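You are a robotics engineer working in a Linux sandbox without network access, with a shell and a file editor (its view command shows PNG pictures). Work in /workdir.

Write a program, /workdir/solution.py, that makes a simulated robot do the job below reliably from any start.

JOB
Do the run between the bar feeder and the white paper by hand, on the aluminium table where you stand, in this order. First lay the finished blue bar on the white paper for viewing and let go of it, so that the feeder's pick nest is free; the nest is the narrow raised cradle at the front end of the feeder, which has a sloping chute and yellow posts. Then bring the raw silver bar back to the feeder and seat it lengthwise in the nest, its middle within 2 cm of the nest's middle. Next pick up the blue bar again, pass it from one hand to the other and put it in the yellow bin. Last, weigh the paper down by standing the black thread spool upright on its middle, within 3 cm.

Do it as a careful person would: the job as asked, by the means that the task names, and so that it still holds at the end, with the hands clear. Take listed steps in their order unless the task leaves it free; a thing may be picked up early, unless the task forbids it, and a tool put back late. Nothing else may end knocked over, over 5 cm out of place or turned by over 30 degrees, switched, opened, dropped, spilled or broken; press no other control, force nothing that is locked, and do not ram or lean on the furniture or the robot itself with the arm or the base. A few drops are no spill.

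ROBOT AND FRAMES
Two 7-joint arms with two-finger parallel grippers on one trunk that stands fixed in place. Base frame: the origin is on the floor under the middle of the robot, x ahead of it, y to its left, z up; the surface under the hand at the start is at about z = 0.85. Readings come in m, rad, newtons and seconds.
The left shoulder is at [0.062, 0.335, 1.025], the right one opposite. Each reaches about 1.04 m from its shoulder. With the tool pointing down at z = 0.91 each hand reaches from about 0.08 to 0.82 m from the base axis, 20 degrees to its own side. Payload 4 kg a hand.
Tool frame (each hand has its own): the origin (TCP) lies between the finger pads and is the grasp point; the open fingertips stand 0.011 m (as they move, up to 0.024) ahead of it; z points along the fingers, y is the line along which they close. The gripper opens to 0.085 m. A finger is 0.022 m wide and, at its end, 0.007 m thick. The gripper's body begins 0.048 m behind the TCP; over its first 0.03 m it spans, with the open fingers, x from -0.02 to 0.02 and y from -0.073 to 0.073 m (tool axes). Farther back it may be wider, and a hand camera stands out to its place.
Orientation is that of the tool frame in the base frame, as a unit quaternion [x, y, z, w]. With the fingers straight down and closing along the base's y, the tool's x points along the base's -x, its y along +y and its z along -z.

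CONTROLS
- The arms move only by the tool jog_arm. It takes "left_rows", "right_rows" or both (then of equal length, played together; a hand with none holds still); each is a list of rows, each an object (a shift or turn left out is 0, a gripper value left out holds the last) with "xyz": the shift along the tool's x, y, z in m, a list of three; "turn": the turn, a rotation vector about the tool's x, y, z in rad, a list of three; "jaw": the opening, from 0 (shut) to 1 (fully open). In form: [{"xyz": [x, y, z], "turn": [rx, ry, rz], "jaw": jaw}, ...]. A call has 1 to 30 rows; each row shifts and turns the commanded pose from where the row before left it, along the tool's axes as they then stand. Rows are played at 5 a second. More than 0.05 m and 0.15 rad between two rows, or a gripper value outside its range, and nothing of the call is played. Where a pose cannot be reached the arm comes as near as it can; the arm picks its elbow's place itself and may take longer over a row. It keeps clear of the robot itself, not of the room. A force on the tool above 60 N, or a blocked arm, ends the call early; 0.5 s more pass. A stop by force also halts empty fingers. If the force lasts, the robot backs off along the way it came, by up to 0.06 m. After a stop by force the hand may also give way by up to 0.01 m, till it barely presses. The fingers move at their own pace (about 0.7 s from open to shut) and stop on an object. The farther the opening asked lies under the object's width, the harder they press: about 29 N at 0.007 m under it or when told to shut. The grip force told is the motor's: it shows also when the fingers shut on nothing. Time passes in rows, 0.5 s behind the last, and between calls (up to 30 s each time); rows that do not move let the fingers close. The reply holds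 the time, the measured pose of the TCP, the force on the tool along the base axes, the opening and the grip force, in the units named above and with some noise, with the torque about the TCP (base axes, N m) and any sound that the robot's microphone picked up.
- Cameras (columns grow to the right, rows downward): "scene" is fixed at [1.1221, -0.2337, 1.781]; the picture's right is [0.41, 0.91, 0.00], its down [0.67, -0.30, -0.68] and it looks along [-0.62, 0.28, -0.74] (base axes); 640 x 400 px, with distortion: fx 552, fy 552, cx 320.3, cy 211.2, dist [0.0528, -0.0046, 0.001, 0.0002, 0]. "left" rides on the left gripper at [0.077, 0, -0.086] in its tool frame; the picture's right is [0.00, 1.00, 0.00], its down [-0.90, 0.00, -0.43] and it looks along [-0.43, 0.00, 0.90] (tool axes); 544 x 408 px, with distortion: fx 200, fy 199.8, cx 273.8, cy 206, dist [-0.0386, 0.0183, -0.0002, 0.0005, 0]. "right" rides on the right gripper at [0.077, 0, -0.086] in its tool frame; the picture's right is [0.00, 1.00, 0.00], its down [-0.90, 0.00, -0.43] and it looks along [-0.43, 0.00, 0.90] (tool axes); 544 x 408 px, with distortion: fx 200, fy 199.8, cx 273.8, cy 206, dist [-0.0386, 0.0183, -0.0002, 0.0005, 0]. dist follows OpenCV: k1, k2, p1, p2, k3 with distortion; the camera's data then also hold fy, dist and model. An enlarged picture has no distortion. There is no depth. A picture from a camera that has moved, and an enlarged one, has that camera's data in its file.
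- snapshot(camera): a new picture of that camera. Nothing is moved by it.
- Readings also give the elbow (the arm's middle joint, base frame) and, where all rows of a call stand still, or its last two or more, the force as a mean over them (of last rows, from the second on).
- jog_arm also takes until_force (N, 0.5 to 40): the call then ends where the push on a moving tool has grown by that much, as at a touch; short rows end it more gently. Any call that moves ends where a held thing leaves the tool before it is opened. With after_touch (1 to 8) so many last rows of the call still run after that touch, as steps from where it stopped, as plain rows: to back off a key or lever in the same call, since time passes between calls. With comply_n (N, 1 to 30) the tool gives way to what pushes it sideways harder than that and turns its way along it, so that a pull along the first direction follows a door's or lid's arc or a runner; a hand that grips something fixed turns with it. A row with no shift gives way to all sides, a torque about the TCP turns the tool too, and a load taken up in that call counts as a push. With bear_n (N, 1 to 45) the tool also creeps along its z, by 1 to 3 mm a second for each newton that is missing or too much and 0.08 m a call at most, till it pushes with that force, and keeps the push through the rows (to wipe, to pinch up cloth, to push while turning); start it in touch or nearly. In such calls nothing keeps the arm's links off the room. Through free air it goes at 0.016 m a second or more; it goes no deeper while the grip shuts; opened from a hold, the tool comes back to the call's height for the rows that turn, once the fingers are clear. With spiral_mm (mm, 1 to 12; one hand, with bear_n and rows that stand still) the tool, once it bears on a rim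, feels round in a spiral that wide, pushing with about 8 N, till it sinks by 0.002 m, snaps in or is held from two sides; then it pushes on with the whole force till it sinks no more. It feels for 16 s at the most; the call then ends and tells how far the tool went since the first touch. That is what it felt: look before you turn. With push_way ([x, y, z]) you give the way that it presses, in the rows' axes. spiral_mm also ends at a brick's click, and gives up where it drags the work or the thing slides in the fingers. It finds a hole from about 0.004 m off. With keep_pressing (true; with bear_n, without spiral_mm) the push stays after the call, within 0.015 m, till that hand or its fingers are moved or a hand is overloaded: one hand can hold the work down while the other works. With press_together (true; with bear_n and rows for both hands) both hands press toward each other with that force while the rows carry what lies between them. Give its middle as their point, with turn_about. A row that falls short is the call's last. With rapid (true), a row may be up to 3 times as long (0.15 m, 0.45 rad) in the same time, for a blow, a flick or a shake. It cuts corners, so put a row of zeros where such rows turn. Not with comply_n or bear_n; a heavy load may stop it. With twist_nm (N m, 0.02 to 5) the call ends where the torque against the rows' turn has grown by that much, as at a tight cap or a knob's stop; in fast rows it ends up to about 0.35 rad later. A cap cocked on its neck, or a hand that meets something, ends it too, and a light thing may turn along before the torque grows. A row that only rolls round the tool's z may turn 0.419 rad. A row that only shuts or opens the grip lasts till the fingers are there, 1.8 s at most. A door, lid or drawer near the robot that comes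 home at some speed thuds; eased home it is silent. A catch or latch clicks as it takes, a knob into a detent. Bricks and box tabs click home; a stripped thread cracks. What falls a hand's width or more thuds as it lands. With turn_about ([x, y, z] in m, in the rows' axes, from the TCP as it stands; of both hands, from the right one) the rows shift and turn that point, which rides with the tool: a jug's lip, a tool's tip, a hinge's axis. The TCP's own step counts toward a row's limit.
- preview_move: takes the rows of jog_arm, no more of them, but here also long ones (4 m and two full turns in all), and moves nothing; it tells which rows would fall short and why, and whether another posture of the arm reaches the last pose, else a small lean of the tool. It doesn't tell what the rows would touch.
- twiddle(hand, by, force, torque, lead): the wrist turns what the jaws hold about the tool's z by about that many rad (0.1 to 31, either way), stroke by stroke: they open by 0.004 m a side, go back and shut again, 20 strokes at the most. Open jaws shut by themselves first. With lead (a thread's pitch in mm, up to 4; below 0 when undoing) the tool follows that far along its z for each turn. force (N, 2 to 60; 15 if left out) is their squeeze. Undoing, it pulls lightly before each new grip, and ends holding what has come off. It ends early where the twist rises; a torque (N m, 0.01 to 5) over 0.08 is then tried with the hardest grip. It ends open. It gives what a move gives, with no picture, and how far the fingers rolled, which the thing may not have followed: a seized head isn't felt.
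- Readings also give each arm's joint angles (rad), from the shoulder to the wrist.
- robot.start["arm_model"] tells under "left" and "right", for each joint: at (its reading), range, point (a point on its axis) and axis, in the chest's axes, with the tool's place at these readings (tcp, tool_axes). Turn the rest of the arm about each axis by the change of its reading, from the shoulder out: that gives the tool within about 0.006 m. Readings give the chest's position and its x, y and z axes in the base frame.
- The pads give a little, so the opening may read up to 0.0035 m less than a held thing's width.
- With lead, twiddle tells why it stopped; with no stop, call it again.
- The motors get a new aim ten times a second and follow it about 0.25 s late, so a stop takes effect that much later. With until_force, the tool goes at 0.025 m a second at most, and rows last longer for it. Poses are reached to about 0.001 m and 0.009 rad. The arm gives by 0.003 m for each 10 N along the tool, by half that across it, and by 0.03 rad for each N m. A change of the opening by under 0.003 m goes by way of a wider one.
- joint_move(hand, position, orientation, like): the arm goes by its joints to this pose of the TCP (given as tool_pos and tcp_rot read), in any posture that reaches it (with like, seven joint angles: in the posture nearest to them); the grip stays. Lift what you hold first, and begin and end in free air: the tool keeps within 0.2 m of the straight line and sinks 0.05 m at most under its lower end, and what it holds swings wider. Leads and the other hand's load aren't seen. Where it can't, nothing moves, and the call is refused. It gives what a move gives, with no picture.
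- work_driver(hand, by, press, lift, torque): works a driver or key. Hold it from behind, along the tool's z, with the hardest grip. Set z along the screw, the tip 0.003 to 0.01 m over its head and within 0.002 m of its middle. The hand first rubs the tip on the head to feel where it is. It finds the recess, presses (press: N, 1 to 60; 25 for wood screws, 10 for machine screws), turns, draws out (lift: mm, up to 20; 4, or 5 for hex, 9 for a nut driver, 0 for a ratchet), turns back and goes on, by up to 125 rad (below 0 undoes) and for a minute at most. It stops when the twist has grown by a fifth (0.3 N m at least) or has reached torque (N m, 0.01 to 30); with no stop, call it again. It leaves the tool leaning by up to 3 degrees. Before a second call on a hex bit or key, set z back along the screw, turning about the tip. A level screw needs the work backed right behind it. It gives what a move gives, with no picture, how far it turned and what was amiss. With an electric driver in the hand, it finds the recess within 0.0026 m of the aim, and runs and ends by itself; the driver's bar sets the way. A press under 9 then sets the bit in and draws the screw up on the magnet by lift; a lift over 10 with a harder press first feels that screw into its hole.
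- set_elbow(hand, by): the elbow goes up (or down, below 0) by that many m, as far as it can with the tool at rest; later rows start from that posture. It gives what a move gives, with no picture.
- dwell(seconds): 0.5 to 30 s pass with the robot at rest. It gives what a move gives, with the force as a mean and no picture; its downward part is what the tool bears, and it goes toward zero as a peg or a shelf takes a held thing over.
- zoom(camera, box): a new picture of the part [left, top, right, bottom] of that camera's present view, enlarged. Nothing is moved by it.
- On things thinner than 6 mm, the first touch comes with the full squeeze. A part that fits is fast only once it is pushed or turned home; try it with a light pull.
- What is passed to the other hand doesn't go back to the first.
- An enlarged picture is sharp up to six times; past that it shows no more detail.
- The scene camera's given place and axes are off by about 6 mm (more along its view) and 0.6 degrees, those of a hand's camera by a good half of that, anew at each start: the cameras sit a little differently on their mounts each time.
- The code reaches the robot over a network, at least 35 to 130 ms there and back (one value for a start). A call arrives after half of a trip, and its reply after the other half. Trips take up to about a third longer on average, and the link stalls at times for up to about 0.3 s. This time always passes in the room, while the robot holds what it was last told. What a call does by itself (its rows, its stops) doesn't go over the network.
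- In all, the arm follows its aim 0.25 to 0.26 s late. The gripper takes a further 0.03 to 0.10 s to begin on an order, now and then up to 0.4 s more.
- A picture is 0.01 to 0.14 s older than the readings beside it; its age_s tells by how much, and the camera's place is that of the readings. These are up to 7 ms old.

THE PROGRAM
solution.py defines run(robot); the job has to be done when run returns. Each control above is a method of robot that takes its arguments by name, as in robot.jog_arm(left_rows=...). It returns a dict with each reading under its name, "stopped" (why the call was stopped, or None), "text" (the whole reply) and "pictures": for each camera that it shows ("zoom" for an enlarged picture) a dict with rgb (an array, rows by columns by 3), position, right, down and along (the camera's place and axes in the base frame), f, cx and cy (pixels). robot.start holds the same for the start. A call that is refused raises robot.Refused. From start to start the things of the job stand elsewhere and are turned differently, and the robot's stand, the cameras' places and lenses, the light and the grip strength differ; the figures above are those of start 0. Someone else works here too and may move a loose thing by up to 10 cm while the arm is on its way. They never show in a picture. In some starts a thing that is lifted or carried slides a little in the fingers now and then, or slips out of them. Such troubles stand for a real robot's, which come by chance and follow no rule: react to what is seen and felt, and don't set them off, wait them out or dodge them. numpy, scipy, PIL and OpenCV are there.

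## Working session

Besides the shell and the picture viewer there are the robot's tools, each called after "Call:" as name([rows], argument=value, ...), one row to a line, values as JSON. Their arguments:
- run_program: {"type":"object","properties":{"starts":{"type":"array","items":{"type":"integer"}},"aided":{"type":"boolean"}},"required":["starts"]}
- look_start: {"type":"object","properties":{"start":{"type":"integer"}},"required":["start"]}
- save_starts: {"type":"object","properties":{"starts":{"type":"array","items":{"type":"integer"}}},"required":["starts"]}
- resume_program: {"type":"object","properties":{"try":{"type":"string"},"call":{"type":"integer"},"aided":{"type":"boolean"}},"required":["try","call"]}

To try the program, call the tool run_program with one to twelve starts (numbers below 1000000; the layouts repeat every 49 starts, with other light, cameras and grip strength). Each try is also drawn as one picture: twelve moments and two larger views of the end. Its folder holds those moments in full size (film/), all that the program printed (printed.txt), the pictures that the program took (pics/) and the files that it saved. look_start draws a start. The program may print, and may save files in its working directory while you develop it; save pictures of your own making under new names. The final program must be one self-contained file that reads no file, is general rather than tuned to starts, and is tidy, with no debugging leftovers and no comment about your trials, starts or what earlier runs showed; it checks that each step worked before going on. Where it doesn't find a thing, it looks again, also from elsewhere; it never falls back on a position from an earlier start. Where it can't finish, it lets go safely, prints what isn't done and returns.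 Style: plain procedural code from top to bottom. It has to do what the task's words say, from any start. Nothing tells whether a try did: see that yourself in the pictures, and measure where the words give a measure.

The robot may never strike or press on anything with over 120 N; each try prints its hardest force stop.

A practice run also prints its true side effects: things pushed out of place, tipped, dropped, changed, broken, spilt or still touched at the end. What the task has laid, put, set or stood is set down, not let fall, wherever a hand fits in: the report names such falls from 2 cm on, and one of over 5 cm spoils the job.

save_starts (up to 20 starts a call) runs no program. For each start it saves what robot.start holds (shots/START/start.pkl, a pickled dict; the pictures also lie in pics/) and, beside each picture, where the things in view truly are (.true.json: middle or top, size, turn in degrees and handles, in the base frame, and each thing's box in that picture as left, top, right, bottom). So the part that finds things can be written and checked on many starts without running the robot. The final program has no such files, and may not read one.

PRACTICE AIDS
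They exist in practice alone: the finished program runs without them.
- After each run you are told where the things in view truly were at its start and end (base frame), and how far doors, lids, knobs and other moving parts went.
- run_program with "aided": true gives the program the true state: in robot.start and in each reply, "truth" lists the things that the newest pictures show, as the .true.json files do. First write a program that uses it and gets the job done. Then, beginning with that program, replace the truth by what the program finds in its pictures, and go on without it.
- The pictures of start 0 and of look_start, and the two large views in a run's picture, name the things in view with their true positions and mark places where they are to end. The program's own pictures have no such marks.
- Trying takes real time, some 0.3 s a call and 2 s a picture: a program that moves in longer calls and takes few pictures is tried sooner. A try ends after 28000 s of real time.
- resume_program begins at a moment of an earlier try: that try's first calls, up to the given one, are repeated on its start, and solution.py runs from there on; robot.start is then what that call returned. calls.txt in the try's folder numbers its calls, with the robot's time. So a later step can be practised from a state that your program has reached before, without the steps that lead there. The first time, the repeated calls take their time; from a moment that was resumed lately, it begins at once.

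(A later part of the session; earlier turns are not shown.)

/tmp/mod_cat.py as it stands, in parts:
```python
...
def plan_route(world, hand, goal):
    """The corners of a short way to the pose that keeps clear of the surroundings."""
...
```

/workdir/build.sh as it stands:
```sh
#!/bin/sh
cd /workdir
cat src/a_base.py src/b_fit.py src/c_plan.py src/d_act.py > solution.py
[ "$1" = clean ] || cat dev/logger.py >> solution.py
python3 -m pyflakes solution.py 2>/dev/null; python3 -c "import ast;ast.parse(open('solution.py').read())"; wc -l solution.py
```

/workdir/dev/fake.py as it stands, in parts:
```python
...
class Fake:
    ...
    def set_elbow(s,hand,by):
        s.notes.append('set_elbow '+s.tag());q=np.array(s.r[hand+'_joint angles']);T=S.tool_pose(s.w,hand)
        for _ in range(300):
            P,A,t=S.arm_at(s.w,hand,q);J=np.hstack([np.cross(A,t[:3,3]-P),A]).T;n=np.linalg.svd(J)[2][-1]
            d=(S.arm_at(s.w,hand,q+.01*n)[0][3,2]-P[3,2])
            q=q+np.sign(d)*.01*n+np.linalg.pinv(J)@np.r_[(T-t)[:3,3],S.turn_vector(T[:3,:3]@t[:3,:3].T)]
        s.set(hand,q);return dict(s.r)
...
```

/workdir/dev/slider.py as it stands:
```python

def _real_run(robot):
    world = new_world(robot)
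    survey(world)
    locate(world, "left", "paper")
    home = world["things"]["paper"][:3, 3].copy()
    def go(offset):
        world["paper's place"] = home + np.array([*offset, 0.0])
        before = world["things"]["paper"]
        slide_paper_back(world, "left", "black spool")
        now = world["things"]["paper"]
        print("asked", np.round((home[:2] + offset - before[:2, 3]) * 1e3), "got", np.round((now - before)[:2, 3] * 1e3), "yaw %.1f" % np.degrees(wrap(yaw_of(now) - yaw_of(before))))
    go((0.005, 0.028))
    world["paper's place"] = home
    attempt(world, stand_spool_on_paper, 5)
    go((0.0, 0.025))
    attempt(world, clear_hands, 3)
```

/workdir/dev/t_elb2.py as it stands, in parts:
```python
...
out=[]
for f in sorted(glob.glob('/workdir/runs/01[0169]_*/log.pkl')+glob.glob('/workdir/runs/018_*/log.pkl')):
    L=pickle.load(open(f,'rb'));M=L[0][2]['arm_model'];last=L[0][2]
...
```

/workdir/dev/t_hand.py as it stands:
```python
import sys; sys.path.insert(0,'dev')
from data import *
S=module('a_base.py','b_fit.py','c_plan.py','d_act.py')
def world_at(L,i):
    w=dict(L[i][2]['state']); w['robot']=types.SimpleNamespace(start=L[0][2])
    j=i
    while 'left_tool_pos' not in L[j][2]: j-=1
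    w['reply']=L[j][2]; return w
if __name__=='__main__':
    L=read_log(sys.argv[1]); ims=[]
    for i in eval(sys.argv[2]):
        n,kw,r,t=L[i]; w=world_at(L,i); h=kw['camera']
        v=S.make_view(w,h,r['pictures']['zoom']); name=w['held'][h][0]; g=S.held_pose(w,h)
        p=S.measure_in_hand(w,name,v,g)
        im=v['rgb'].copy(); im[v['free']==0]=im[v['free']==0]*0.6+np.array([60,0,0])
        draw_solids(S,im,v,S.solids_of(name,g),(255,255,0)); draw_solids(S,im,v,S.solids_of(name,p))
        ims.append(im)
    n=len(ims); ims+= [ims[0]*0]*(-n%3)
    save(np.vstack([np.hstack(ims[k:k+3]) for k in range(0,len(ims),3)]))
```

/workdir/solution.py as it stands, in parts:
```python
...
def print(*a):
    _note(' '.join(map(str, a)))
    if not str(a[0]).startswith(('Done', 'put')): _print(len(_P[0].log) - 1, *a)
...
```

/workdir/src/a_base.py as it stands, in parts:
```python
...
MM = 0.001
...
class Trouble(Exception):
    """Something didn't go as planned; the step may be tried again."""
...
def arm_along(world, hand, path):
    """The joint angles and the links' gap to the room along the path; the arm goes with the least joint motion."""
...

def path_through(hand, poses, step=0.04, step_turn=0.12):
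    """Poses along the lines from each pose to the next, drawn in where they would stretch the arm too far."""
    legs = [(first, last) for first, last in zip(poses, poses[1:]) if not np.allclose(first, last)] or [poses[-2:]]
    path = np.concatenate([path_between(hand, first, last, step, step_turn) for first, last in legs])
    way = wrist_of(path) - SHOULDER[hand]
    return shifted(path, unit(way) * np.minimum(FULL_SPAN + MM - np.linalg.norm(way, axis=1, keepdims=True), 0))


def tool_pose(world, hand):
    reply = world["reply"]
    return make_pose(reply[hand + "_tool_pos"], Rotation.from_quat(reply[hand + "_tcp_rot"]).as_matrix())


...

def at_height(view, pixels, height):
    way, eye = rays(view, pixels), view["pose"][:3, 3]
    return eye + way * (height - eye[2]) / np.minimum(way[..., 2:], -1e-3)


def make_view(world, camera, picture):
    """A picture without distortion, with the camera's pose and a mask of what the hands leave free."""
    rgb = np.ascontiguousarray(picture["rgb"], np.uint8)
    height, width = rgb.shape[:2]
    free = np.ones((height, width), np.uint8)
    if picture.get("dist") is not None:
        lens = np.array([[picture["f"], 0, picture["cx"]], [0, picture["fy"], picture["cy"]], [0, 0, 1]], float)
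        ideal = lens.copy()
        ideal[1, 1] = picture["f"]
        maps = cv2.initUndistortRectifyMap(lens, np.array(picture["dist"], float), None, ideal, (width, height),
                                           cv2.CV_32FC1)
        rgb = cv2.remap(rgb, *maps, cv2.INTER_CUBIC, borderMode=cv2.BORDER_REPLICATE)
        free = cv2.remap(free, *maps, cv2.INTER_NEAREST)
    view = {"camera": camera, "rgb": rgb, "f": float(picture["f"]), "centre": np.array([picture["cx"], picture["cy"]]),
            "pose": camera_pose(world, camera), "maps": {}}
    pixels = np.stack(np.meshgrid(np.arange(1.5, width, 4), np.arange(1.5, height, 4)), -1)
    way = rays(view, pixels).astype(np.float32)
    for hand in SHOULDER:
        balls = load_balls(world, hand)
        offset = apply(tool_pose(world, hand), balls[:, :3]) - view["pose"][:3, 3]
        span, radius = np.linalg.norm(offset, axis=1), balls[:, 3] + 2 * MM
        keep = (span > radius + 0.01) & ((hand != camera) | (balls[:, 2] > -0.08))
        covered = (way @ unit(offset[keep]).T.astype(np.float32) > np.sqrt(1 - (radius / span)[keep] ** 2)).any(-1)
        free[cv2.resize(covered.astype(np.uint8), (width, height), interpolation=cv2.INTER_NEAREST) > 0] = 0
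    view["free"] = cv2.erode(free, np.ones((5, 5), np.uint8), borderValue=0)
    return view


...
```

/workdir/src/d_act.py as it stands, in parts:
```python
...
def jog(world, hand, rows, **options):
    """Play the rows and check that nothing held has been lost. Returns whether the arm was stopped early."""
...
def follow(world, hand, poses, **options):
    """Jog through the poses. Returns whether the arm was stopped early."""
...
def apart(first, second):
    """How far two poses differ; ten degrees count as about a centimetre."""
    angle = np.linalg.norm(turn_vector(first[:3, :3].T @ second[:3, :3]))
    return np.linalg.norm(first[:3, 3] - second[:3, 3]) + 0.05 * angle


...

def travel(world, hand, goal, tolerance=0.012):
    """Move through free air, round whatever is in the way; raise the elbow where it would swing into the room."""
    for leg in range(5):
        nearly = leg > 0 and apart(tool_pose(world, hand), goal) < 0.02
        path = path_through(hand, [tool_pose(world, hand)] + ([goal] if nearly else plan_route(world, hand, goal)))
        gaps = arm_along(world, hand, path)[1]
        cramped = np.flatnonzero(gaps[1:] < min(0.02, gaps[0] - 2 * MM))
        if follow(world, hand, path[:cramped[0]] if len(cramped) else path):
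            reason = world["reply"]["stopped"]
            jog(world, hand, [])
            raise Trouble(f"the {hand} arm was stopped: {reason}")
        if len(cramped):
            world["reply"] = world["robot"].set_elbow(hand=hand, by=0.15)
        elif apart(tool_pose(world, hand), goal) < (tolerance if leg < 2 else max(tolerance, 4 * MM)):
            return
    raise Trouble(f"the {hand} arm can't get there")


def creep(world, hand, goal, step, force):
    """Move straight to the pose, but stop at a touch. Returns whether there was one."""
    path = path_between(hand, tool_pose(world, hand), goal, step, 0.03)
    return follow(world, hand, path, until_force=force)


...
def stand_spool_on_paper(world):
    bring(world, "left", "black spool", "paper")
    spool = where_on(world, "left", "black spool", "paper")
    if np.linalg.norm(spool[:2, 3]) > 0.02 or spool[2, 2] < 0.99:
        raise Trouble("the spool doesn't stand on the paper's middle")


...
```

```bash
cd /workdir && python3 - <<'EOF'
p='src/d_act.py';s=open(p).read()
a=s.index('def travel(');b=s.index('def creep(')
new='''def paced_path(world, hand, route):
    """Poses along the route, so close that no joint has to hurry, which would swing the elbow out."""
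    route = [tool_pose(world, hand)] + route
    angles = arm_along(world, hand, path_through(hand, route, 0.04, 0.12))[0]
    slower = np.clip(np.abs(np.diff(angles, axis=0)).max() / 0.16, 1, 3)
    return path_through(hand, route, 0.04 / slower, 0.12 / slower)


def raise_elbow(world, hand):
    world["reply"] = world["robot"].set_elbow(hand=hand, by=0.15)


def travel(world, hand, goal, tolerance=0.012):
    """Move through free air, round whatever is in the way; raise the elbow where it would swing into the room."""
    for leg in range(6):
        nearly = leg > 0 and apart(tool_pose(world, hand), goal) < 0.02
        path = paced_path(world, hand, [goal] if nearly else plan_route(world, hand, goal))
        gaps = arm_along(world, hand, path)[1]
        cramped = np.flatnonzero(gaps[1:] < min(0.038 if leg < 2 else 0.02, gaps[0] - 2 * MM))
        if follow(world, hand, path[:cramped[0]] if len(cramped) else path):
            reason = world["reply"]["stopped"]
            jog(world, hand, [])
            raise_elbow(world, hand)
            raise Trouble(f"the {hand} arm was stopped: {reason}")
        if len(cramped):
            raise_elbow(world, hand)
        elif apart(tool_pose(world, hand), goal) < (tolerance if leg < 2 else max(tolerance, 4 * MM)):
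            return
    raise Trouble(f"the {hand} arm can't get there")


'''
s=s[:a]+new+s[b:]
open(p,'w').write(s)
p='src/a_base.py';s=open(p).read()
s=s.replace("def path_through(hand, poses, step=0.04, step_turn=0.12):","def path_through(hand, poses, step, step_turn):")
open(p,'w').write(s)
EOF
grep -n "path_through" src/*.py dev/*.py | cut -c1-140; grep -h "set_elbow" runs/01[16]_*/events.txt | wc -l; grep -h "set_elbow" runs/01[16]_*/events.txt | head -20
cd dev; export OMP_NUM_THREADS=1; (timeout 560 python3 fake.py '[16,32,22,3,10,1,5]' v > f1.txt 2>&1 & timeout 560 python3 fake.py '[24,28,35,0,13,21,7]' v > f2.txt 2>&1 ; wait) ; cat f1.txt f2.txt | sed 's/set_elbow [a-z_\/]*/SE/g' | cut -c1-260
```

```text
src/a_base.py:347:def path_through(hand, poses, step, step_turn):
src/c_plan.py:264:        paths = [path_through(hand, [start] + route, 0.015, 0.06) for route in routes]
src/d_act.py:53:    angles = arm_along(world, hand, path_through(hand, route, 0.04, 0.12))[0]
src/d_act.py:55:    return path_through(hand, route, 0.04 / slower, 0.12 / slower)
dev/t_plan.py:14:    r=S.plan_route(w,h,P);path=S.path_through(h,[S.tool_pose(w,h)]+r,.015,.06)
1
144 set_elbow [0.2657, 0.3867, 1.3841]
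16 74s c89 q3 1.0 sw 43 blue>paper:p30a24 | raw >nest:p-22a-8 | blue>other:p-22a-32 | HO p-15a24 z[ 0.  -0.7 -0.7] | blac>paper:p-22a5
32 82s c88 q3 0.7 sw 30 blue>paper:p-30a40 | raw >nest:p-22a-8 | blue>other:p-15a-32 | HO p-15a0 z[ 0.3 -0.4 -0.9] | blac>paper:p-22a5
22 67s c90 q3 1.5 sw 43 blue>paper:p-30a-8 | raw >nest:p-22a-8 | blue>other:p-15a-32 | HO p-15a0 z[ 0.3 -0.4 -0.9] | blac>paper:p-22a5 | SE
3 69s c100 q3 0.7 sw 32 blue>paper:p-30a-40 | raw >clear:p-7a8 | raw >nest:p-45a0 | blue>other:p-38a-32 | HO p-30a40 z[ 0.  -0.7 -0.7] | blac>paper:p-45a10
10 60s c89 q3 0.7 sw 38 blue>paper:p-53a0 | raw >nest:p-45a0 | blue>other:p-53a-32 | HO p7a16 z[ 0.3 -0.4 -0.9] | blac>paper:p-45a10
1 57s c88 q3 0.9 sw 43 blue>paper:p-53a-8 | raw >nest:p-45a0 | blue>other:p-45a-32 | HO p-15a16 z[ 0.  -0.7 -0.7] | blac>paper:p-45a10
5 76s c90 q3 0.8 sw 43 blue>paper:p-53a0 | raw >nest:p-45a0 | blue>other:p-45a-32 | HO p-30a40 z[ 0.  -0.7 -0.7] | SE | blac>paper:p-45a10
24 69s c90 q3 0.6 sw 26 blue>paper:p-30a0 | raw >nest:p-38a-8 | blue>other:p-22a-32 | HO p-0a0 z[ 0.  -0.7 -0.7] | blac>paper:p-30a7
28 56s c88 q3 0.6 sw 24 blue>paper:p-22a16 | raw >nest:p-15a-8 | blue>other:p-7a-32 | HO p7a16 z[ 0.  -0.7 -0.7] | blac>paper:p-15a4
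35 78s c88 q3 0.7 sw 39 blue>paper:p-38a16 | raw >nest:p-30a-8 | blue>other:p-30a-32 | HO p-15a16 z[ 0.  -0.7 -0.7] | blac>paper:p-30a7
0 64s c89 q3 0.8 sw 21 blue>paper:p-15a0 | raw >nest:p-22a-8 | blue>other:p-15a-32 | HO p-15a0 z[ 0.3 -0.4 -0.9] | blac>paper:p-22a5 | SE
13 66s c90 q3 1.0 sw 55 blue>paper:p-53a8 | raw >nest:p-22a-8 | blue>other:p-38a-32 | HO p-15a16 z[ 0.  -0.7 -0.7] | blac>paper:p-22a5
21 62s c88 q3 0.7 sw 24 blue>paper:p-22a0 | raw >nest:p-22a-8 | blue>other:p-15a-32 | HO p-15a0 z[ 0.3 -0.4 -0.9] | blac>paper:p-22a5
7 71s c90 q3 1.0 sw 45 blue>paper:p-15a0 | raw >nest:p-15a-8 | blue>other:p-7a-32 | HO p7a16 z[ 0.  -0.7 -0.7] | blac>paper:p-15a4
```

```bash
cd /workdir && sed -i 's/if np.linalg.norm(spool\[:2, 3\]) > 0.02 or/if np.linalg.norm(spool[:2, 3]) > 0.017 or/' src/d_act.py && grep -n "spool\[:2" src/d_act.py && ./build.sh && cat dev/slider.py >> solution.py
```

```text
439:    if np.linalg.norm(spool[:2, 3]) > 0.017 or spool[2, 2] < 0.99:
1766 solution.py
```

Call:
run_program(starts=[16,22], aided=true)

```text
start 16: the program ran to its end; ended at 285 s after 109 calls; force stops 0; side effects: none; picture: runs/020_start16/film.png
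truly, at the start (base frame, m): finished anodised bar middle [0.784, 0.306, 0.904], turned 178.0 degrees; sheet of paper middle [0.668, -0.098, 0.85]; raw aluminium bar middle [0.366, 0.065, 0.862], turned -90.0 degrees; bar feeder middle [0.968, 0.332, 0.981], turned -90.0 degrees; done bin top [0.703, -0.416, 0.854], turned -14.0 degrees; thread spool middle [0.442, 0.334, 0.895], turned 122.0 degrees; part-used thread spool middle [0.375, 0.18, 0.895], turned -90.0 degrees
truly, at the end (base frame, m): finished anodised bar middle [0.784, 0.306, 0.904], turned 178.0 degrees; sheet of paper middle [0.663, -0.102, 0.85]; raw aluminium bar middle [0.366, 0.065, 0.862], turned -90.0 degrees; bar feeder middle [0.968, 0.332, 0.981], turned -90.0 degrees; done bin top [0.703, -0.416, 0.854], turned -14.0 degrees; thread spool middle [0.655, -0.108, 0.895], turned 47.0 degrees; part-used thread spool middle [0.375, 0.18, 0.895], turned -90.0 degrees; yellow parts bin middle [0.703, -0.416, 0.912], turned -14.0 degrees
truly, parts that move: feeder ram slides from 0 (shut) to 124 (open) mm: 0 at the start, 0 to 0 on the way, 0 at the end; main switch turns from 0 (shut) to 90 (open) degrees: 90 at the start, 90 to 90 on the way, 90 at the end
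48 asked [ 5. 28.] got [ 6. 29.] yaw -0.2
75 Trouble: the black spool slipped out of the left hand.
108 asked [ 3. 28.] got [0. 0.] yaw 0.0
real 598 s, calls 110, robot time 285

start 22: the program ran to its end; ended at 295 s after 115 calls; force stops 0; side effects: none; picture: runs/020_start22/film.png
truly, at the start (base frame, m): finished anodised bar middle [0.783, 0.25, 0.935], turned -135.0 degrees; sheet of paper middle [0.668, -0.098, 0.85]; raw aluminium bar middle [0.47, 0.095, 0.862], turned -90.0 degrees; bar feeder middle [0.968, 0.332, 0.981], turned -90.0 degrees; done bin top [0.534, -0.377, 0.854], turned -115.0 degrees; thread spool middle [0.461, 0.369, 0.895], turned 147.0 degrees; part-used thread spool middle [0.42, 0.21, 0.895], turned -90.0 degrees
truly, at the end (base frame, m): finished anodised bar middle [0.783, 0.25, 0.935], turned -135.0 degrees; sheet of paper middle [0.668, -0.095, 0.85]; raw aluminium bar middle [0.47, 0.095, 0.862], turned -90.0 degrees; bar feeder middle [0.968, 0.332, 0.981], turned -90.0 degrees; done bin top [0.534, -0.377, 0.854], turned -115.0 degrees; thread spool middle [0.669, -0.091, 0.895], turned 173.0 degrees; part-used thread spool middle [0.42, 0.21, 0.895], turned -90.0 degrees; yellow parts bin middle [0.534, -0.377, 0.912], turned -115.0 degrees
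truly, parts that move: feeder ram slides from 0 (shut) to 124 (open) mm: 0 at the start, 0 to 0 on the way, 0 at the end; main switch turns from 0 (shut) to 90 (open) degrees: 90 at the start, 90 to 90 on the way, 90 at the end
48 asked [ 5. 28.] got [ 4. 28.] yaw -0.9
70 Trouble: the black spool has been moved.
114 asked [ 1. 22.] got [0. 0.] yaw 0.0
real 623 s, calls 116, robot time 295
```

```bash
cd /workdir && sed -i "s#runs/01\[0169\]_\*/log.pkl')+glob.glob('/workdir/runs/018_\*/log.pkl')#runs/'+sys.argv[1]+'_*/log.pkl')#" dev/t_elb2.py && sed -i 's/\[:22\]/[:3]/; s/\[:16\]/[:4]/' dev/t_elb2.py && OMP_NUM_THREADS=1 python3 dev/t_elb2.py 020 | cut -c1-200; ./build.sh clean; cat > dev/unused.py <<'EOF'
import ast,re,collections
src=open('/workdir/solution.py').read();tree=ast.parse(src)
loads=collections.Counter(n.id for n in ast.walk(tree) if isinstance(n,ast.Name) and isinstance(n.ctx,ast.Load))
for n in tree.body:
    names=[n.name] if isinstance(n,(ast.FunctionDef,ast.ClassDef)) else [x.id for t in n.targets for x in ast.walk(t) if isinstance(x,ast.Name)] if isinstance(n,ast.Assign) else [a.asname or a.name for a in n.names] if isinstance(n,(ast.Import,ast.ImportFrom)) else []
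    for x in names:
        if not loads[x] and x!='run': print('unused global',x)
for f in ast.walk(tree):
    if isinstance(f,ast.FunctionDef):
        l={n.id for n in ast.walk(f) if isinstance(n,ast.Name) and isinstance(n.ctx,ast.Load)}
        st={n.id for n in ast.walk(f) if isinstance(n,ast.Name) and isinstance(n.ctx,ast.Store)}|{a.arg for a in f.args.args}
        if st-l-{'_'}: print(f.name,'unused',st-l-{'_'})
print('long',[i+1 for i,l in enumerate(src.split('\n')) if len(l)>120])
print('comments:');print('\n'.join(l.strip()[:130] for l in src.split('\n') if re.search(r'#(?! ---)',l)))
print(re.findall(r'open\(|pickle|truth|time\.',src))
EOF
python3 dev/unused.py
```

```text
91
[2.11 3.24 3.73 4.28 6.   9.07]
020_start16 80 l 25 [-0.01  0.   -0.  ] [ 1.04  0.42 -0.11  1.62  0.86  0.89 -1.52] > [-0.38 -0.33  0.19  2.14 -0.26  1.17  0.74] mod [-0.44  0.16] q6min 0.72 q2min 0.01
020_start22 53 l 20 [-0.  0. -0.] [ 0.71  0.38 -0.43  1.73  1.    0.93 -1.17] > [-0.57 -0.28  0.    2.1  -0.32  1.15  0.25] mod [-0.62 -0.03] q6min 0.81 q2min 0.02
020_start22 7 r 8 [ 0.    0.01 -0.  ] [ 0.43 -0.07  0.3   1.52  0.07  1.25 -0.14] > [ 0.42  0.34  0.39  1.16 -0.08  1.06 -0.08] mod [0.39 0.33] q6min 1.06 q2min 0.03
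nearest wall
020_start22 88 114 [0.25 0.43 1.39] [-0.48  0.54 -0.34] False
020_start22 84 130 [0.23 0.42 1.4 ] [-0.43  0.48 -0.3 ] False
020_start22 96 133 [0.29 0.41 1.36] [-0.33  0.63 -0.04] False
020_start22 98 141 [0.27 0.41 1.38] [-0.33  0.56 -0.05] False
1695 solution.py
unused global at_height
long []
comments:
PINCH = np.array([0.0, 0.0, 0.014])  # where the fingertips hold a bar, in the tool frame
FULL_SPAN = 0.724  # from shoulder to wrist; any more and the elbow may lock straight
# For each thing to be carried: its width, the openings to take and to leave it with, and how far the empty hand
# and the loaded hand draw away from where it rests.
# Feeder parts as (x0, x1, y0, y1, z0, z1) from the middle of a seated bar; x runs along the nest.
# The same for the parts that follow the slope: y runs up the chute, z stands out of it.
# The bin, from the middle of its base; its low front is at +x.
# A hand as an obstacle to the other, in its tool frame.
# For each thing: the ways to look at it, from how far, and how much round it to enlarge.
# Lookouts high over the table as (x, y, lean in degrees): two for the first look round, two more for a search.
if place == "nest":  # the chute's wall, uphill, is met sooner than the lip, downhill
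[]
```

```bash
cd /workdir && python3 - <<'EOF'
p='src/a_base.py';s=open(p).read()
a=s.index('def at_height');b=s.index('def make_view')
s=s[:a]+s[b:];open(p,'w').write(s)
EOF
./build.sh clean && python3 dev/unused.py | head -2 && ./build.sh
```

```text
1690 solution.py
long []
comments:
1761 solution.py
```

Call:
run_program(starts=[51,53,55,57,61,62,64,66,67,68,70,75])

```text
start 51: the program ran to its end; ended at 416 s after 152 calls; force stops 0; side effects: none; picture: runs/021_start51/film.png
truly, at the start (base frame, m): finished anodised bar middle [0.793, -0.026, 0.863], turned -3.0 degrees; sheet of paper middle [0.668, -0.099, 0.85]; raw aluminium bar middle [0.354, -0.009, 0.862], turned -90.0 degrees; bar feeder middle [0.968, 0.332, 0.981], turned -90.0 degrees; done bin top [0.617, -0.46, 0.854], turned -119.0 degrees; thread spool middle [0.666, 0.363, 0.895], turned 37.0 degrees; part-used thread spool middle [0.42, 0.206, 0.895], turned -90.0 degrees
truly, at the end (base frame, m): finished anodised bar middle [0.622, -0.449, 0.866], turned 101.0 degrees; sheet of paper middle [0.669, -0.099, 0.85]; raw aluminium bar middle [0.763, 0.237, 0.926], turned -90.0 degrees; bar feeder middle [0.968, 0.332, 0.981], turned -90.0 degrees; done bin top [0.617, -0.46, 0.854], turned -119.0 degrees; thread spool middle [0.666, -0.099, 0.895], turned -54.0 degrees; part-used thread spool middle [0.42, 0.206, 0.895], turned -90.0 degrees; yellow parts bin middle [0.617, -0.46, 0.912], turned -119.0 degrees
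truly, parts that move: feeder ram slides from 0 (shut) to 124 (open) mm: 0 at the start, 0 to 0 on the way, 0 at the end
real 1177 s, calls 153, robot time 416

start 53: the program ran to its end; ended at 429 s after 147 calls; force stops 0; side effects: none; picture: runs/021_start53/film.png
truly, at the start (base frame, m): finished anodised bar middle [0.793, 0.236, 0.935], turned 13.0 degrees; sheet of paper middle [0.668, -0.098, 0.85]; raw aluminium bar middle [0.473, 0.003, 0.862], turned -90.0 degrees; bar feeder middle [0.968, 0.332, 0.981], turned -90.0 degrees; done bin top [0.432, -0.513, 0.854], turned 19.0 degrees; thread spool middle [0.47, 0.425, 0.895], turned 49.0 degrees; part-used thread spool middle [0.341, 0.18, 0.895], turned -90.0 degrees
truly, at the end (base frame, m): finished anodised bar middle [0.433, -0.512, 0.866], turned -42.0 degrees; sheet of paper middle [0.668, -0.098, 0.85]; raw aluminium bar middle [0.765, 0.237, 0.926], turned -90.0 degrees; bar feeder middle [0.968, 0.332, 0.981], turned -90.0 degrees; done bin top [0.432, -0.513, 0.854], turned 19.0 degrees; thread spool middle [0.669, -0.098, 0.895], turned -101.0 degrees; yellow parts bin middle [0.432, -0.513, 0.912], turned 19.0 degrees; part-used thread spool middle [0.341, 0.18, 0.895], turned -90.0 degrees
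truly, parts that move: feeder ram slides from 0 (shut) to 124 (open) mm: 0 at the start, 0 to 0 on the way, 0 at the end
real 1256 s, calls 148, robot time 429

start 55: the program ran to its end; ended at 491 s after 177 calls; force stops 0; side effects: none; picture: runs/021_start55/film.png
truly, at the start (base frame, m): finished anodised bar middle [0.787, 0.254, 0.936], turned -153.0 degrees; sheet of paper middle [0.668, -0.098, 0.85]; raw aluminium bar middle [0.518, 0.055, 0.862], turned -90.0 degrees; bar feeder middle [0.968, 0.332, 0.981], turned -90.0 degrees; thread spool middle [0.552, 0.429, 0.895], turned -47.0 degrees; part-used thread spool middle [0.369, 0.18, 0.895], turned -90.0 degrees
truly, at the end (base frame, m): finished anodised bar middle [0.703, -0.36, 0.866], turned 39.0 degrees; sheet of paper middle [0.667, -0.097, 0.85]; raw aluminium bar middle [0.768, 0.237, 0.926], turned -90.0 degrees; bar feeder middle [0.968, 0.332, 0.981], turned -90.0 degrees; done bin top [0.705, -0.35, 0.854], turned 80.0 degrees; thread spool middle [0.667, -0.099, 0.895], turned -165.0 degrees; part-used thread spool middle [0.369, 0.18, 0.895], turned -90.0 degrees; yellow parts bin middle [0.705, -0.35, 0.912], turned 80.0 degrees
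truly, parts that move: feeder ram slides from 0 (shut) to 124 (open) mm: 0 at the start, 0 to 0 on the way, 0 at the end
50 Trouble: the blue bar slipped out of the left hand.
real 1417 s, calls 178, robot time 491

start 57: the program ran to its end; ended at 678 s after 246 calls; force stops 0; side effects: none; picture: runs/021_start57/film.png
truly, at the start (base frame, m): finished anodised bar middle [0.746, 0.179, 0.862], turned 95.0 degrees; sheet of paper middle [0.668, -0.098, 0.85]; raw aluminium bar middle [0.541, 0.107, 0.862], turned -90.0 degrees; bar feeder middle [0.968, 0.332, 0.981], turned -90.0 degrees; done bin top [0.418, -0.322, 0.854], turned -151.0 degrees; thread spool middle [0.506, 0.325, 0.895], turned 40.0 degrees; part-used thread spool middle [0.33, 0.18, 0.895], turned -90.0 degrees; yellow parts bin middle [0.418, -0.322, 0.912], turned -151.0 degrees
truly, at the end (base frame, m): finished anodised bar middle [0.426, -0.319, 0.866], turned -53.0 degrees; sheet of paper middle [0.664, -0.095, 0.85]; raw aluminium bar middle [0.769, 0.237, 0.926], turned -90.0 degrees; bar feeder middle [0.968, 0.332, 0.981], turned -90.0 degrees; done bin top [0.418, -0.322, 0.854], turned -151.0 degrees; thread spool middle [0.662, -0.094, 0.895], turned -88.0 degrees; yellow parts bin middle [0.418, -0.322, 0.912], turned -151.0 degrees; part-used thread spool middle [0.33, 0.18, 0.895], turned -90.0 degrees
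truly, parts that move: feeder ram slides from 0 (shut) to 124 (open) mm: 0 at the start, 0 to 0 on the way, 0 at the end; main switch turns from 0 (shut) to 90 (open) degrees: 90 at the start, 90 to 90 on the way, 90 at the end
89 Trouble: the blue bar slipped out of the left hand.
109 Trouble: the blue bar slipped out of the left hand.
138 Trouble: the blue bar slipped out of the right hand.
215 Trouble: the black spool slipped out of the left hand.
real 1692 s, calls 247, robot time 678

start 61: the program ran to its end; ended at 532 s after 180 calls; force stops 0; side effects: none; picture: runs/021_start61/film.png
truly, at the start (base frame, m): finished anodised bar middle [0.777, 0.294, 0.935], turned -175.0 degrees; sheet of paper middle [0.668, -0.048, 0.85]; raw aluminium bar middle [0.381, 0.1, 0.862], turned -90.0 degrees; bar feeder middle [0.968, 0.382, 0.981], turned -90.0 degrees; done bin top [0.482, -0.387, 0.854], turned -5.0 degrees; thread spool middle [0.419, 0.551, 0.895], turned -27.0 degrees; part-used thread spool middle [0.342, 0.23, 0.895], turned -90.0 degrees
truly, at the end (base frame, m): finished anodised bar middle [0.493, -0.388, 0.866], turned -137.0 degrees; sheet of paper middle [0.668, -0.047, 0.85]; raw aluminium bar middle [0.764, 0.287, 0.926], turned -90.0 degrees; bar feeder middle [0.968, 0.382, 0.981], turned -90.0 degrees; done bin top [0.482, -0.387, 0.854], turned -5.0 degrees; thread spool middle [0.668, -0.049, 0.895], turned -146.0 degrees; yellow parts bin middle [0.482, -0.387, 0.912], turned -5.0 degrees; part-used thread spool middle [0.342, 0.23, 0.895], turned -90.0 degrees; computer plug middle [0.38, -0.7, 0.838], turned -90.0 degrees
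truly, parts that move: feeder ram slides from 0 (shut) to 124 (open) mm: 0 at the start, 0 to 0 on the way, 0 at the end; main switch turns from 0 (shut) to 90 (open) degrees: 90 at the start, 90 to 90 on the way, 90 at the end
87 Trouble: the raw bar has been moved.
real 1407 s, calls 181, robot time 532

start 62: the program ran to its end; ended at 416 s after 148 calls; force stops 0; side effects: none; picture: runs/021_start62/film.png
truly, at the start (base frame, m): finished anodised bar middle [0.765, 0.169, 0.884], turned 0.0 degrees; sheet of paper middle [0.668, -0.098, 0.85]; raw aluminium bar middle [0.393, 0.015, 0.862], turned -90.0 degrees; bar feeder middle [0.968, 0.332, 0.981], turned -90.0 degrees; done bin top [0.421, -0.529, 0.854], turned 110.0 degrees; thread spool middle [0.487, 0.461, 0.895], turned 27.0 degrees; part-used thread spool middle [0.391, 0.18, 0.895], turned -90.0 degrees
truly, at the end (base frame, m): finished anodised bar middle [0.422, -0.529, 0.866], turned 27.0 degrees; sheet of paper middle [0.668, -0.098, 0.85]; raw aluminium bar middle [0.764, 0.237, 0.926], turned -90.0 degrees; bar feeder middle [0.968, 0.332, 0.981], turned -90.0 degrees; done bin top [0.421, -0.529, 0.854], turned 110.0 degrees; thread spool middle [0.666, -0.096, 0.895], turned -117.0 degrees; yellow parts bin middle [0.421, -0.529, 0.912], turned 110.0 degrees; part-used thread spool middle [0.391, 0.18, 0.895], turned -90.0 degrees
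truly, parts that move: feeder ram slides from 0 (shut) to 124 (open) mm: 0 at the start, 0 to 0 on the way, 0 at the end
real 1201 s, calls 149, robot time 416

start 64: the program ran to its end; ended at 593 s after 201 calls; force stops 0; side effects: none; picture: runs/021_start64/film.png
truly, at the start (base frame, m): finished anodised bar middle [0.72, 0.288, 0.862], turned -168.0 degrees; sheet of paper middle [0.568, 0.102, 0.85]; raw aluminium bar middle [0.372, 0.193, 0.862], turned -90.0 degrees; bar feeder middle [0.868, 0.532, 0.981], turned -90.0 degrees; done bin top [0.311, -0.137, 0.854], turned 112.0 degrees; thread spool middle [0.393, 0.586, 0.895], turned -46.0 degrees; yellow parts bin middle [0.311, -0.137, 0.912], turned 112.0 degrees; part-used thread spool middle [0.263, 0.38, 0.895], turned -90.0 degrees
truly, at the end (base frame, m): finished anodised bar middle [0.31, -0.137, 0.866], turned -150.0 degrees; sheet of paper middle [0.568, 0.103, 0.85]; raw aluminium bar middle [0.668, 0.437, 0.926], turned -90.0 degrees; bar feeder middle [0.868, 0.532, 0.981], turned -90.0 degrees; done bin top [0.311, -0.137, 0.854], turned 112.0 degrees; thread spool middle [0.569, 0.103, 0.895], turned -62.0 degrees; part-used thread spool middle [0.263, 0.38, 0.895], turned -90.0 degrees; yellow parts bin middle [0.311, -0.137, 0.912], turned 112.0 degrees; desk computer middle [0.673, -0.575, 1.074], turned -90.0 degrees; power lead middle [0.486, -0.551, 0.836]; computer plug middle [0.28, -0.55, 0.838], turned -90.0 degrees
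truly, parts that move: feeder ram slides from 0 (shut) to 124 (open) mm: 0 at the start, 0 to 0 on the way, 0 at the end
74 Trouble: the raw bar slipped out of the left hand.
81 Trouble: the raw bar has been moved.
141 Trouble: the blue bar slipped out of the right hand.
real 1479 s, calls 202, robot time 593

start 66: the program ran to its end; ended at 721 s after 279 calls; force stops 0; side effects: none; picture: runs/021_start66/film.png
truly, at the start (base frame, m): finished anodised bar middle [0.811, 0.237, 0.926], turned -90.0 degrees; sheet of paper middle [0.718, -0.098, 0.85]; raw aluminium bar middle [0.554, 0.195, 0.862], turned -90.0 degrees; bar feeder middle [1.018, 0.332, 0.981], turned -90.0 degrees; done bin top [0.477, -0.317, 0.854], turned 26.0 degrees; thread spool middle [0.522, 0.485, 0.895], turned 157.0 degrees; part-used thread spool middle [0.445, 0.18, 0.895], turned -90.0 degrees; yellow parts bin middle [0.477, -0.317, 0.912], turned 26.0 degrees
truly, at the end (base frame, m): finished anodised bar middle [0.476, -0.317, 0.866], turned -14.0 degrees; sheet of paper middle [0.719, -0.097, 0.85]; raw aluminium bar middle [0.817, 0.237, 0.926], turned -90.0 degrees; bar feeder middle [1.018, 0.332, 0.981], turned -90.0 degrees; done bin top [0.477, -0.317, 0.854], turned 26.0 degrees; thread spool middle [0.717, -0.096, 0.895], turned 74.0 degrees; part-used thread spool middle [0.445, 0.18, 0.895], turned -90.0 degrees; yellow parts bin middle [0.477, -0.317, 0.912], turned 26.0 degrees; computer plug middle [0.43, -0.75, 0.838], turned -90.0 degrees
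truly, parts that move: feeder ram slides from 0 (shut) to 124 (open) mm: 0 at the start, 0 to 0 on the way, 0 at the end
122 Trouble: the blue bar slipped out of the left hand.
141 Trouble: the blue bar slipped out of the left hand.
167 Trouble: the blue bar slipped out of the left hand.
187 Trouble: the blue bar slipped out of the left hand.
real 1694 s, calls 280, robot time 721

start 67: the program ran to its end; ended at 417 s after 144 calls; force stops 0; side effects: none; picture: runs/021_start67/film.png
truly, at the start (base frame, m): finished anodised bar middle [0.761, 0.237, 0.926], turned -90.0 degrees; sheet of paper middle [0.668, -0.098, 0.85]; raw aluminium bar middle [0.486, 0.031, 0.862], turned -90.0 degrees; bar feeder middle [0.968, 0.332, 0.981], turned -90.0 degrees; done bin top [0.63, -0.44, 0.854], turned 67.0 degrees; thread spool middle [0.656, 0.22, 0.895], turned -84.0 degrees; part-used thread spool middle [0.392, 0.18, 0.895], turned -90.0 degrees
truly, at the end (base frame, m): finished anodised bar middle [0.625, -0.452, 0.866], turned 23.0 degrees; sheet of paper middle [0.67, -0.104, 0.85]; raw aluminium bar middle [0.763, 0.237, 0.926], turned -90.0 degrees; bar feeder middle [0.968, 0.332, 0.981], turned -90.0 degrees; done bin top [0.63, -0.44, 0.854], turned 67.0 degrees; thread spool middle [0.667, -0.106, 0.895], turned -146.0 degrees; part-used thread spool middle [0.392, 0.18, 0.895], turned -90.0 degrees; yellow parts bin middle [0.63, -0.44, 0.912], turned 67.0 degrees
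truly, parts that move: feeder ram slides from 0 (shut) to 124 (open) mm: 0 at the start, 0 to 0 on the way, 0 at the end
real 1225 s, calls 145, robot time 417

start 68: the program ran to its end; ended at 450 s after 166 calls; force stops 0; side effects: none; picture: runs/021_start68/film.png
truly, at the start (base frame, m): finished anodised bar middle [0.832, 0.277, 0.934], turned -96.0 degrees; sheet of paper middle [0.668, -0.048, 0.85]; raw aluminium bar middle [0.548, 0.175, 0.862], turned -90.0 degrees; bar feeder middle [0.968, 0.382, 0.981], turned -90.0 degrees; done bin top [0.625, -0.431, 0.854], turned 34.0 degrees; thread spool middle [0.598, 0.415, 0.895], turned -77.0 degrees; part-used thread spool middle [0.372, 0.23, 0.895], turned -90.0 degrees
truly, at the end (base frame, m): finished anodised bar middle [0.624, -0.431, 0.866], turned 97.0 degrees; sheet of paper middle [0.668, -0.048, 0.85]; raw aluminium bar middle [0.764, 0.287, 0.926], turned -90.0 degrees; bar feeder middle [0.968, 0.382, 0.981], turned -90.0 degrees; done bin top [0.625, -0.431, 0.854], turned 34.0 degrees; thread spool middle [0.668, -0.047, 0.895], turned -143.0 degrees; part-used thread spool middle [0.372, 0.23, 0.895], turned -90.0 degrees; yellow parts bin middle [0.625, -0.431, 0.912], turned 34.0 degrees; computer plug middle [0.38, -0.7, 0.838], turned -90.0 degrees
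truly, parts that move: feeder ram slides from 0 (shut) to 124 (open) mm: 0 at the start, 0 to 0 on the way, 0 at the end; main switch turns from 0 (shut) to 90 (open) degrees: 90 at the start, 90 to 90 on the way, 90 at the end; escape key slides from 0 (shut) to 3 (open) mm: -0 at the start, -0 to -0 on the way, -0 at the end
69 Trouble: the raw bar has been moved.
real 1239 s, calls 167, robot time 450

start 70: the program ran to its end; ended at 410 s after 146 calls; force stops 0; side effects: none; picture: runs/021_start70/film.png
truly, at the start (base frame, m): finished anodised bar middle [0.791, 0.116, 0.862], turned -64.0 degrees; sheet of paper middle [0.668, -0.148, 0.85]; raw aluminium bar middle [0.497, 0.055, 0.862], turned -90.0 degrees; bar feeder middle [0.968, 0.282, 0.981], turned -90.0 degrees; done bin top [0.421, -0.315, 0.854], turned 21.0 degrees; thread spool middle [0.408, 0.227, 0.895], turned 30.0 degrees; part-used thread spool middle [0.346, 0.13, 0.895], turned -90.0 degrees; yellow parts bin middle [0.421, -0.315, 0.912], turned 21.0 degrees
truly, at the end (base frame, m): finished anodised bar middle [0.43, -0.309, 0.866], turned -130.0 degrees; sheet of paper middle [0.668, -0.147, 0.85]; raw aluminium bar middle [0.765, 0.187, 0.926], turned -90.0 degrees; bar feeder middle [0.968, 0.282, 0.981], turned -90.0 degrees; done bin top [0.421, -0.315, 0.854], turned 21.0 degrees; thread spool middle [0.668, -0.147, 0.895], turned -70.0 degrees; yellow parts bin middle [0.421, -0.315, 0.912], turned 21.0 degrees; part-used thread spool middle [0.346, 0.13, 0.895], turned -90.0 degrees
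truly, parts that move: feeder ram slides from 0 (shut) to 124 (open) mm: 0 at the start, 0 to 0 on the way, 0 at the end; main switch turns from 0 (shut) to 90 (open) degrees: 90 at the start, 90 to 90 on the way, 90 at the end
real 1162 s, calls 147, robot time 410

start 75: the program ran to its end; ended at 1296 s after 359 calls; force stops 0; side effects: none; picture: runs/021_start75/film.png
truly, at the start (base frame, m): finished anodised bar middle [0.815, 0.181, 0.862], turned 79.0 degrees; sheet of paper middle [0.668, -0.098, 0.85]; raw aluminium bar middle [0.629, 0.076, 0.862], turned -90.0 degrees; bar feeder middle [0.968, 0.332, 0.981], turned -90.0 degrees; done bin top [0.417, -0.475, 0.854], turned -139.0 degrees; thread spool middle [0.416, 0.387, 0.895], turned -153.0 degrees; part-used thread spool middle [0.373, 0.18, 0.895], turned -90.0 degrees
truly, at the end (base frame, m): finished anodised bar middle [0.64, -0.048, 0.863], turned 31.0 degrees; sheet of paper middle [0.668, -0.099, 0.85]; raw aluminium bar middle [0.551, 0.182, 0.862], turned 164.0 degrees; bar feeder middle [0.968, 0.332, 0.981], turned -90.0 degrees; done bin top [0.417, -0.475, 0.854], turned -139.0 degrees; thread spool middle [0.416, 0.387, 0.895], turned -153.0 degrees; yellow parts bin middle [0.417, -0.475, 0.912], turned -139.0 degrees; part-used thread spool middle [0.373, 0.18, 0.895], turned -90.0 degrees
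truly, parts that move: feeder ram slides from 0 (shut) to 124 (open) mm: 0 at the start, 0 to 0 on the way, 0 at the end; main switch turns from 0 (shut) to 90 (open) degrees: 90 at the start, 90 to 90 on the way, 90 at the end
118 Trouble: the raw bar can't be brought to the nest.
127 Trouble: the raw bar slipped out of the left hand.
143 Trouble: the raw bar slipped out of the left hand.
161 Trouble: the raw bar slipped out of the left hand.
218 Trouble: the raw bar can't be brought to the nest.
226 Trouble: the raw bar slipped out of the left hand.
259 Trouble: the raw bar slipped out of the left hand.
288 Trouble: the raw bar slipped out of the left hand.
307 Trouble: the raw bar slipped out of the left hand.
358 Trouble: the raw bar slipped out of the left hand.
359 Not done: seat the raw bar in the nest.
359 Not done: pass the blue bar to the other hand and put it in the bin.
359 Not done: stand the black spool on the paper.
real 3194 s, calls 360, robot time 1296
```

```bash
cd /workdir && grep -v "STOP\|in hand\|measure paper" runs/021_start75/events.txt | cut -c1-140 | sed -n '1,62p'
```

```text
9 mount [-0.  -1.2  1.9]
17 mount [ 1.6  1.  10.7]
19 measure bin x1 [ 0.415 -0.476  0.85 ] sc 0.53
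21 measure bin x1 [ 0.417 -0.474  0.85 ] sc 0.58
26 measure feeder x2 [0.761 0.237 0.926] sc 0.44
30 measure raw bar x2 [0.629 0.076 0.862] sc 0.55
30 Done: find the things on the table.
40 measure blue bar x3 [0.816 0.182 0.862] sc 0.70
40 pick blue bar by left for paper: p-22 a40.0 h13.4 op 52 in [0. 0. 1.] out [-0.4 -0.6  0.7]
43 measure blue bar x1 [0.815 0.181 0.862] sc 0.58
57 put blue bar paper True -0.3 [-0.7, 0.1, 0.2]
60 measure blue bar x1 [ 0.64  -0.048  0.862] sc 0.67
64 Done: lay the blue bar on the paper.
64 pick raw bar by left for clear spot: p-0 a0.0 h2.0 op 52 in [0. 0. 1.] out [0. 0. 1.]
67 measure raw bar x1 [0.629 0.076 0.862] sc 0.67
82 put raw bar clear spot True 0.5 [-0.1, -0.5, 0.2]
84 pick raw bar by left for clear spot: p-15 a0.0 h4.5 op 52 in [0. 0. 1.] out [0. 0. 1.]
87 measure raw bar x1 [ 0.43  -0.181  0.862] sc 0.52
98 put raw bar clear spot True 0.5 [-1.0, -0.1, 0.6]
100 pick raw bar by left for clear spot: p-15 a0.0 h4.5 op 52 in [0. 0. 1.] out [0. 0. 1.]
103 measure raw bar x1 [ 0.47  -0.26   0.862] sc 0.54
116 put raw bar clear spot True 0.7 [0.5, 0.1, 0.7]
118 Trouble: the raw bar can't be brought to the nest.
118 pick raw bar by left for clear spot: p-0 a0.0 h2.0 op 52 in [0. 0. 1.] out [0. 0. 1.]
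121 measure raw bar x1 [ 0.47  -0.098  0.862] sc 0.66
127 Trouble: the raw bar slipped out of the left hand.
131 measure raw bar x2 [ 0.473 -0.095  0.862] sc 0.51
131 pick raw bar by left for clear spot: p-0 a0.0 h2.0 op 52 in [0. 0. 1.] out [0. 0. 1.]
134 measure raw bar x1 [ 0.473 -0.095  0.862] sc 0.66
143 Trouble: the raw bar slipped out of the left hand.
147 measure raw bar x2 None sc 0.03
153 measure raw bar x2 [0.542 0.01  0.862] sc 0.49
153 pick raw bar by left for clear spot: p-0 a0.0 h2.0 op 52 in [0. 0. 1.] out [0. 0. 1.]
156 measure raw bar x1 [0.541 0.01  0.862] sc 0.65
161 Trouble: the raw bar slipped out of the left hand.
165 measure raw bar x2 [0.542 0.003 0.862] sc 0.50
165 pick raw bar by left for clear spot: p-0 a0.0 h2.0 op 52 in [0. 0. 1.] out [0. 0. 1.]
168 measure raw bar x1 [0.541 0.003 0.862] sc 0.62
180 put raw bar clear spot True 0.7 [-0.6, -0.5, 0.7]
182 pick raw bar by left for clear spot: p-0 a0.0 h2.0 op 52 in [0. 0. 1.] out [0. 0. 1.]
185 measure raw bar x1 [0.63  0.139 0.862] sc 0.66
197 put raw bar clear spot True 0.9 [0.3, -0.6, -1.0]
199 pick raw bar by left for clear spot: p-0 a0.0 h2.0 op 52 in [0. 0. 1.] out [0. 0. 1.]
202 measure raw bar x1 [0.631 0.14  0.862] sc 0.65
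216 put raw bar clear spot True 0.5 [0.1, 0.6, -0.4]
218 Trouble: the raw bar can't be brought to the nest.
218 pick raw bar by left for clear spot: p-15 a0.0 h4.5 op 52 in [0. 0. 1.] out [0. 0. 1.]
221 measure raw bar x1 [ 0.429 -0.18   0.862] sc 0.54
226 Trouble: the raw bar slipped out of the left hand.
230 measure raw bar x2 [ 0.43  -0.179  0.862] sc 0.54
230 pick raw bar by left for clear spot: p-15 a0.0 h4.5 op 52 in [0. 0. 1.] out [0. 0. 1.]
234 measure raw bar x1 [ 0.429 -0.179  0.862] sc 0.54
246 put raw bar clear spot True 0.6 [0.4, -0.5, 0.5]
248 pick raw bar by left for clear spot: p-15 a0.0 h4.5 op 52 in [0. 0. 1.] out [0. 0. 1.]
251 measure raw bar x1 [ 0.471 -0.26   0.862] sc 0.55
259 Trouble: the raw bar slipped out of the left hand.
263 measure raw bar x2 [ 0.47  -0.101  0.862] sc 0.50
263 pick raw bar by left for clear spot: p-0 a0.0 h2.0 op 52 in [0. 0. 1.] out [0. 0. 1.]
266 measure raw bar x1 [ 0.47  -0.101  0.862] sc 0.65
278 put raw bar clear spot True 0.1 [0.5, 0.6, -0.2]
280 pick raw bar by left for clear spot: p-0 a0.0 h2.0 op 52 in [0. 0. 1.] out [0. 0. 1.]
283 measure raw bar x1 [ 0.469 -0.1    0.862] sc 0.67
```

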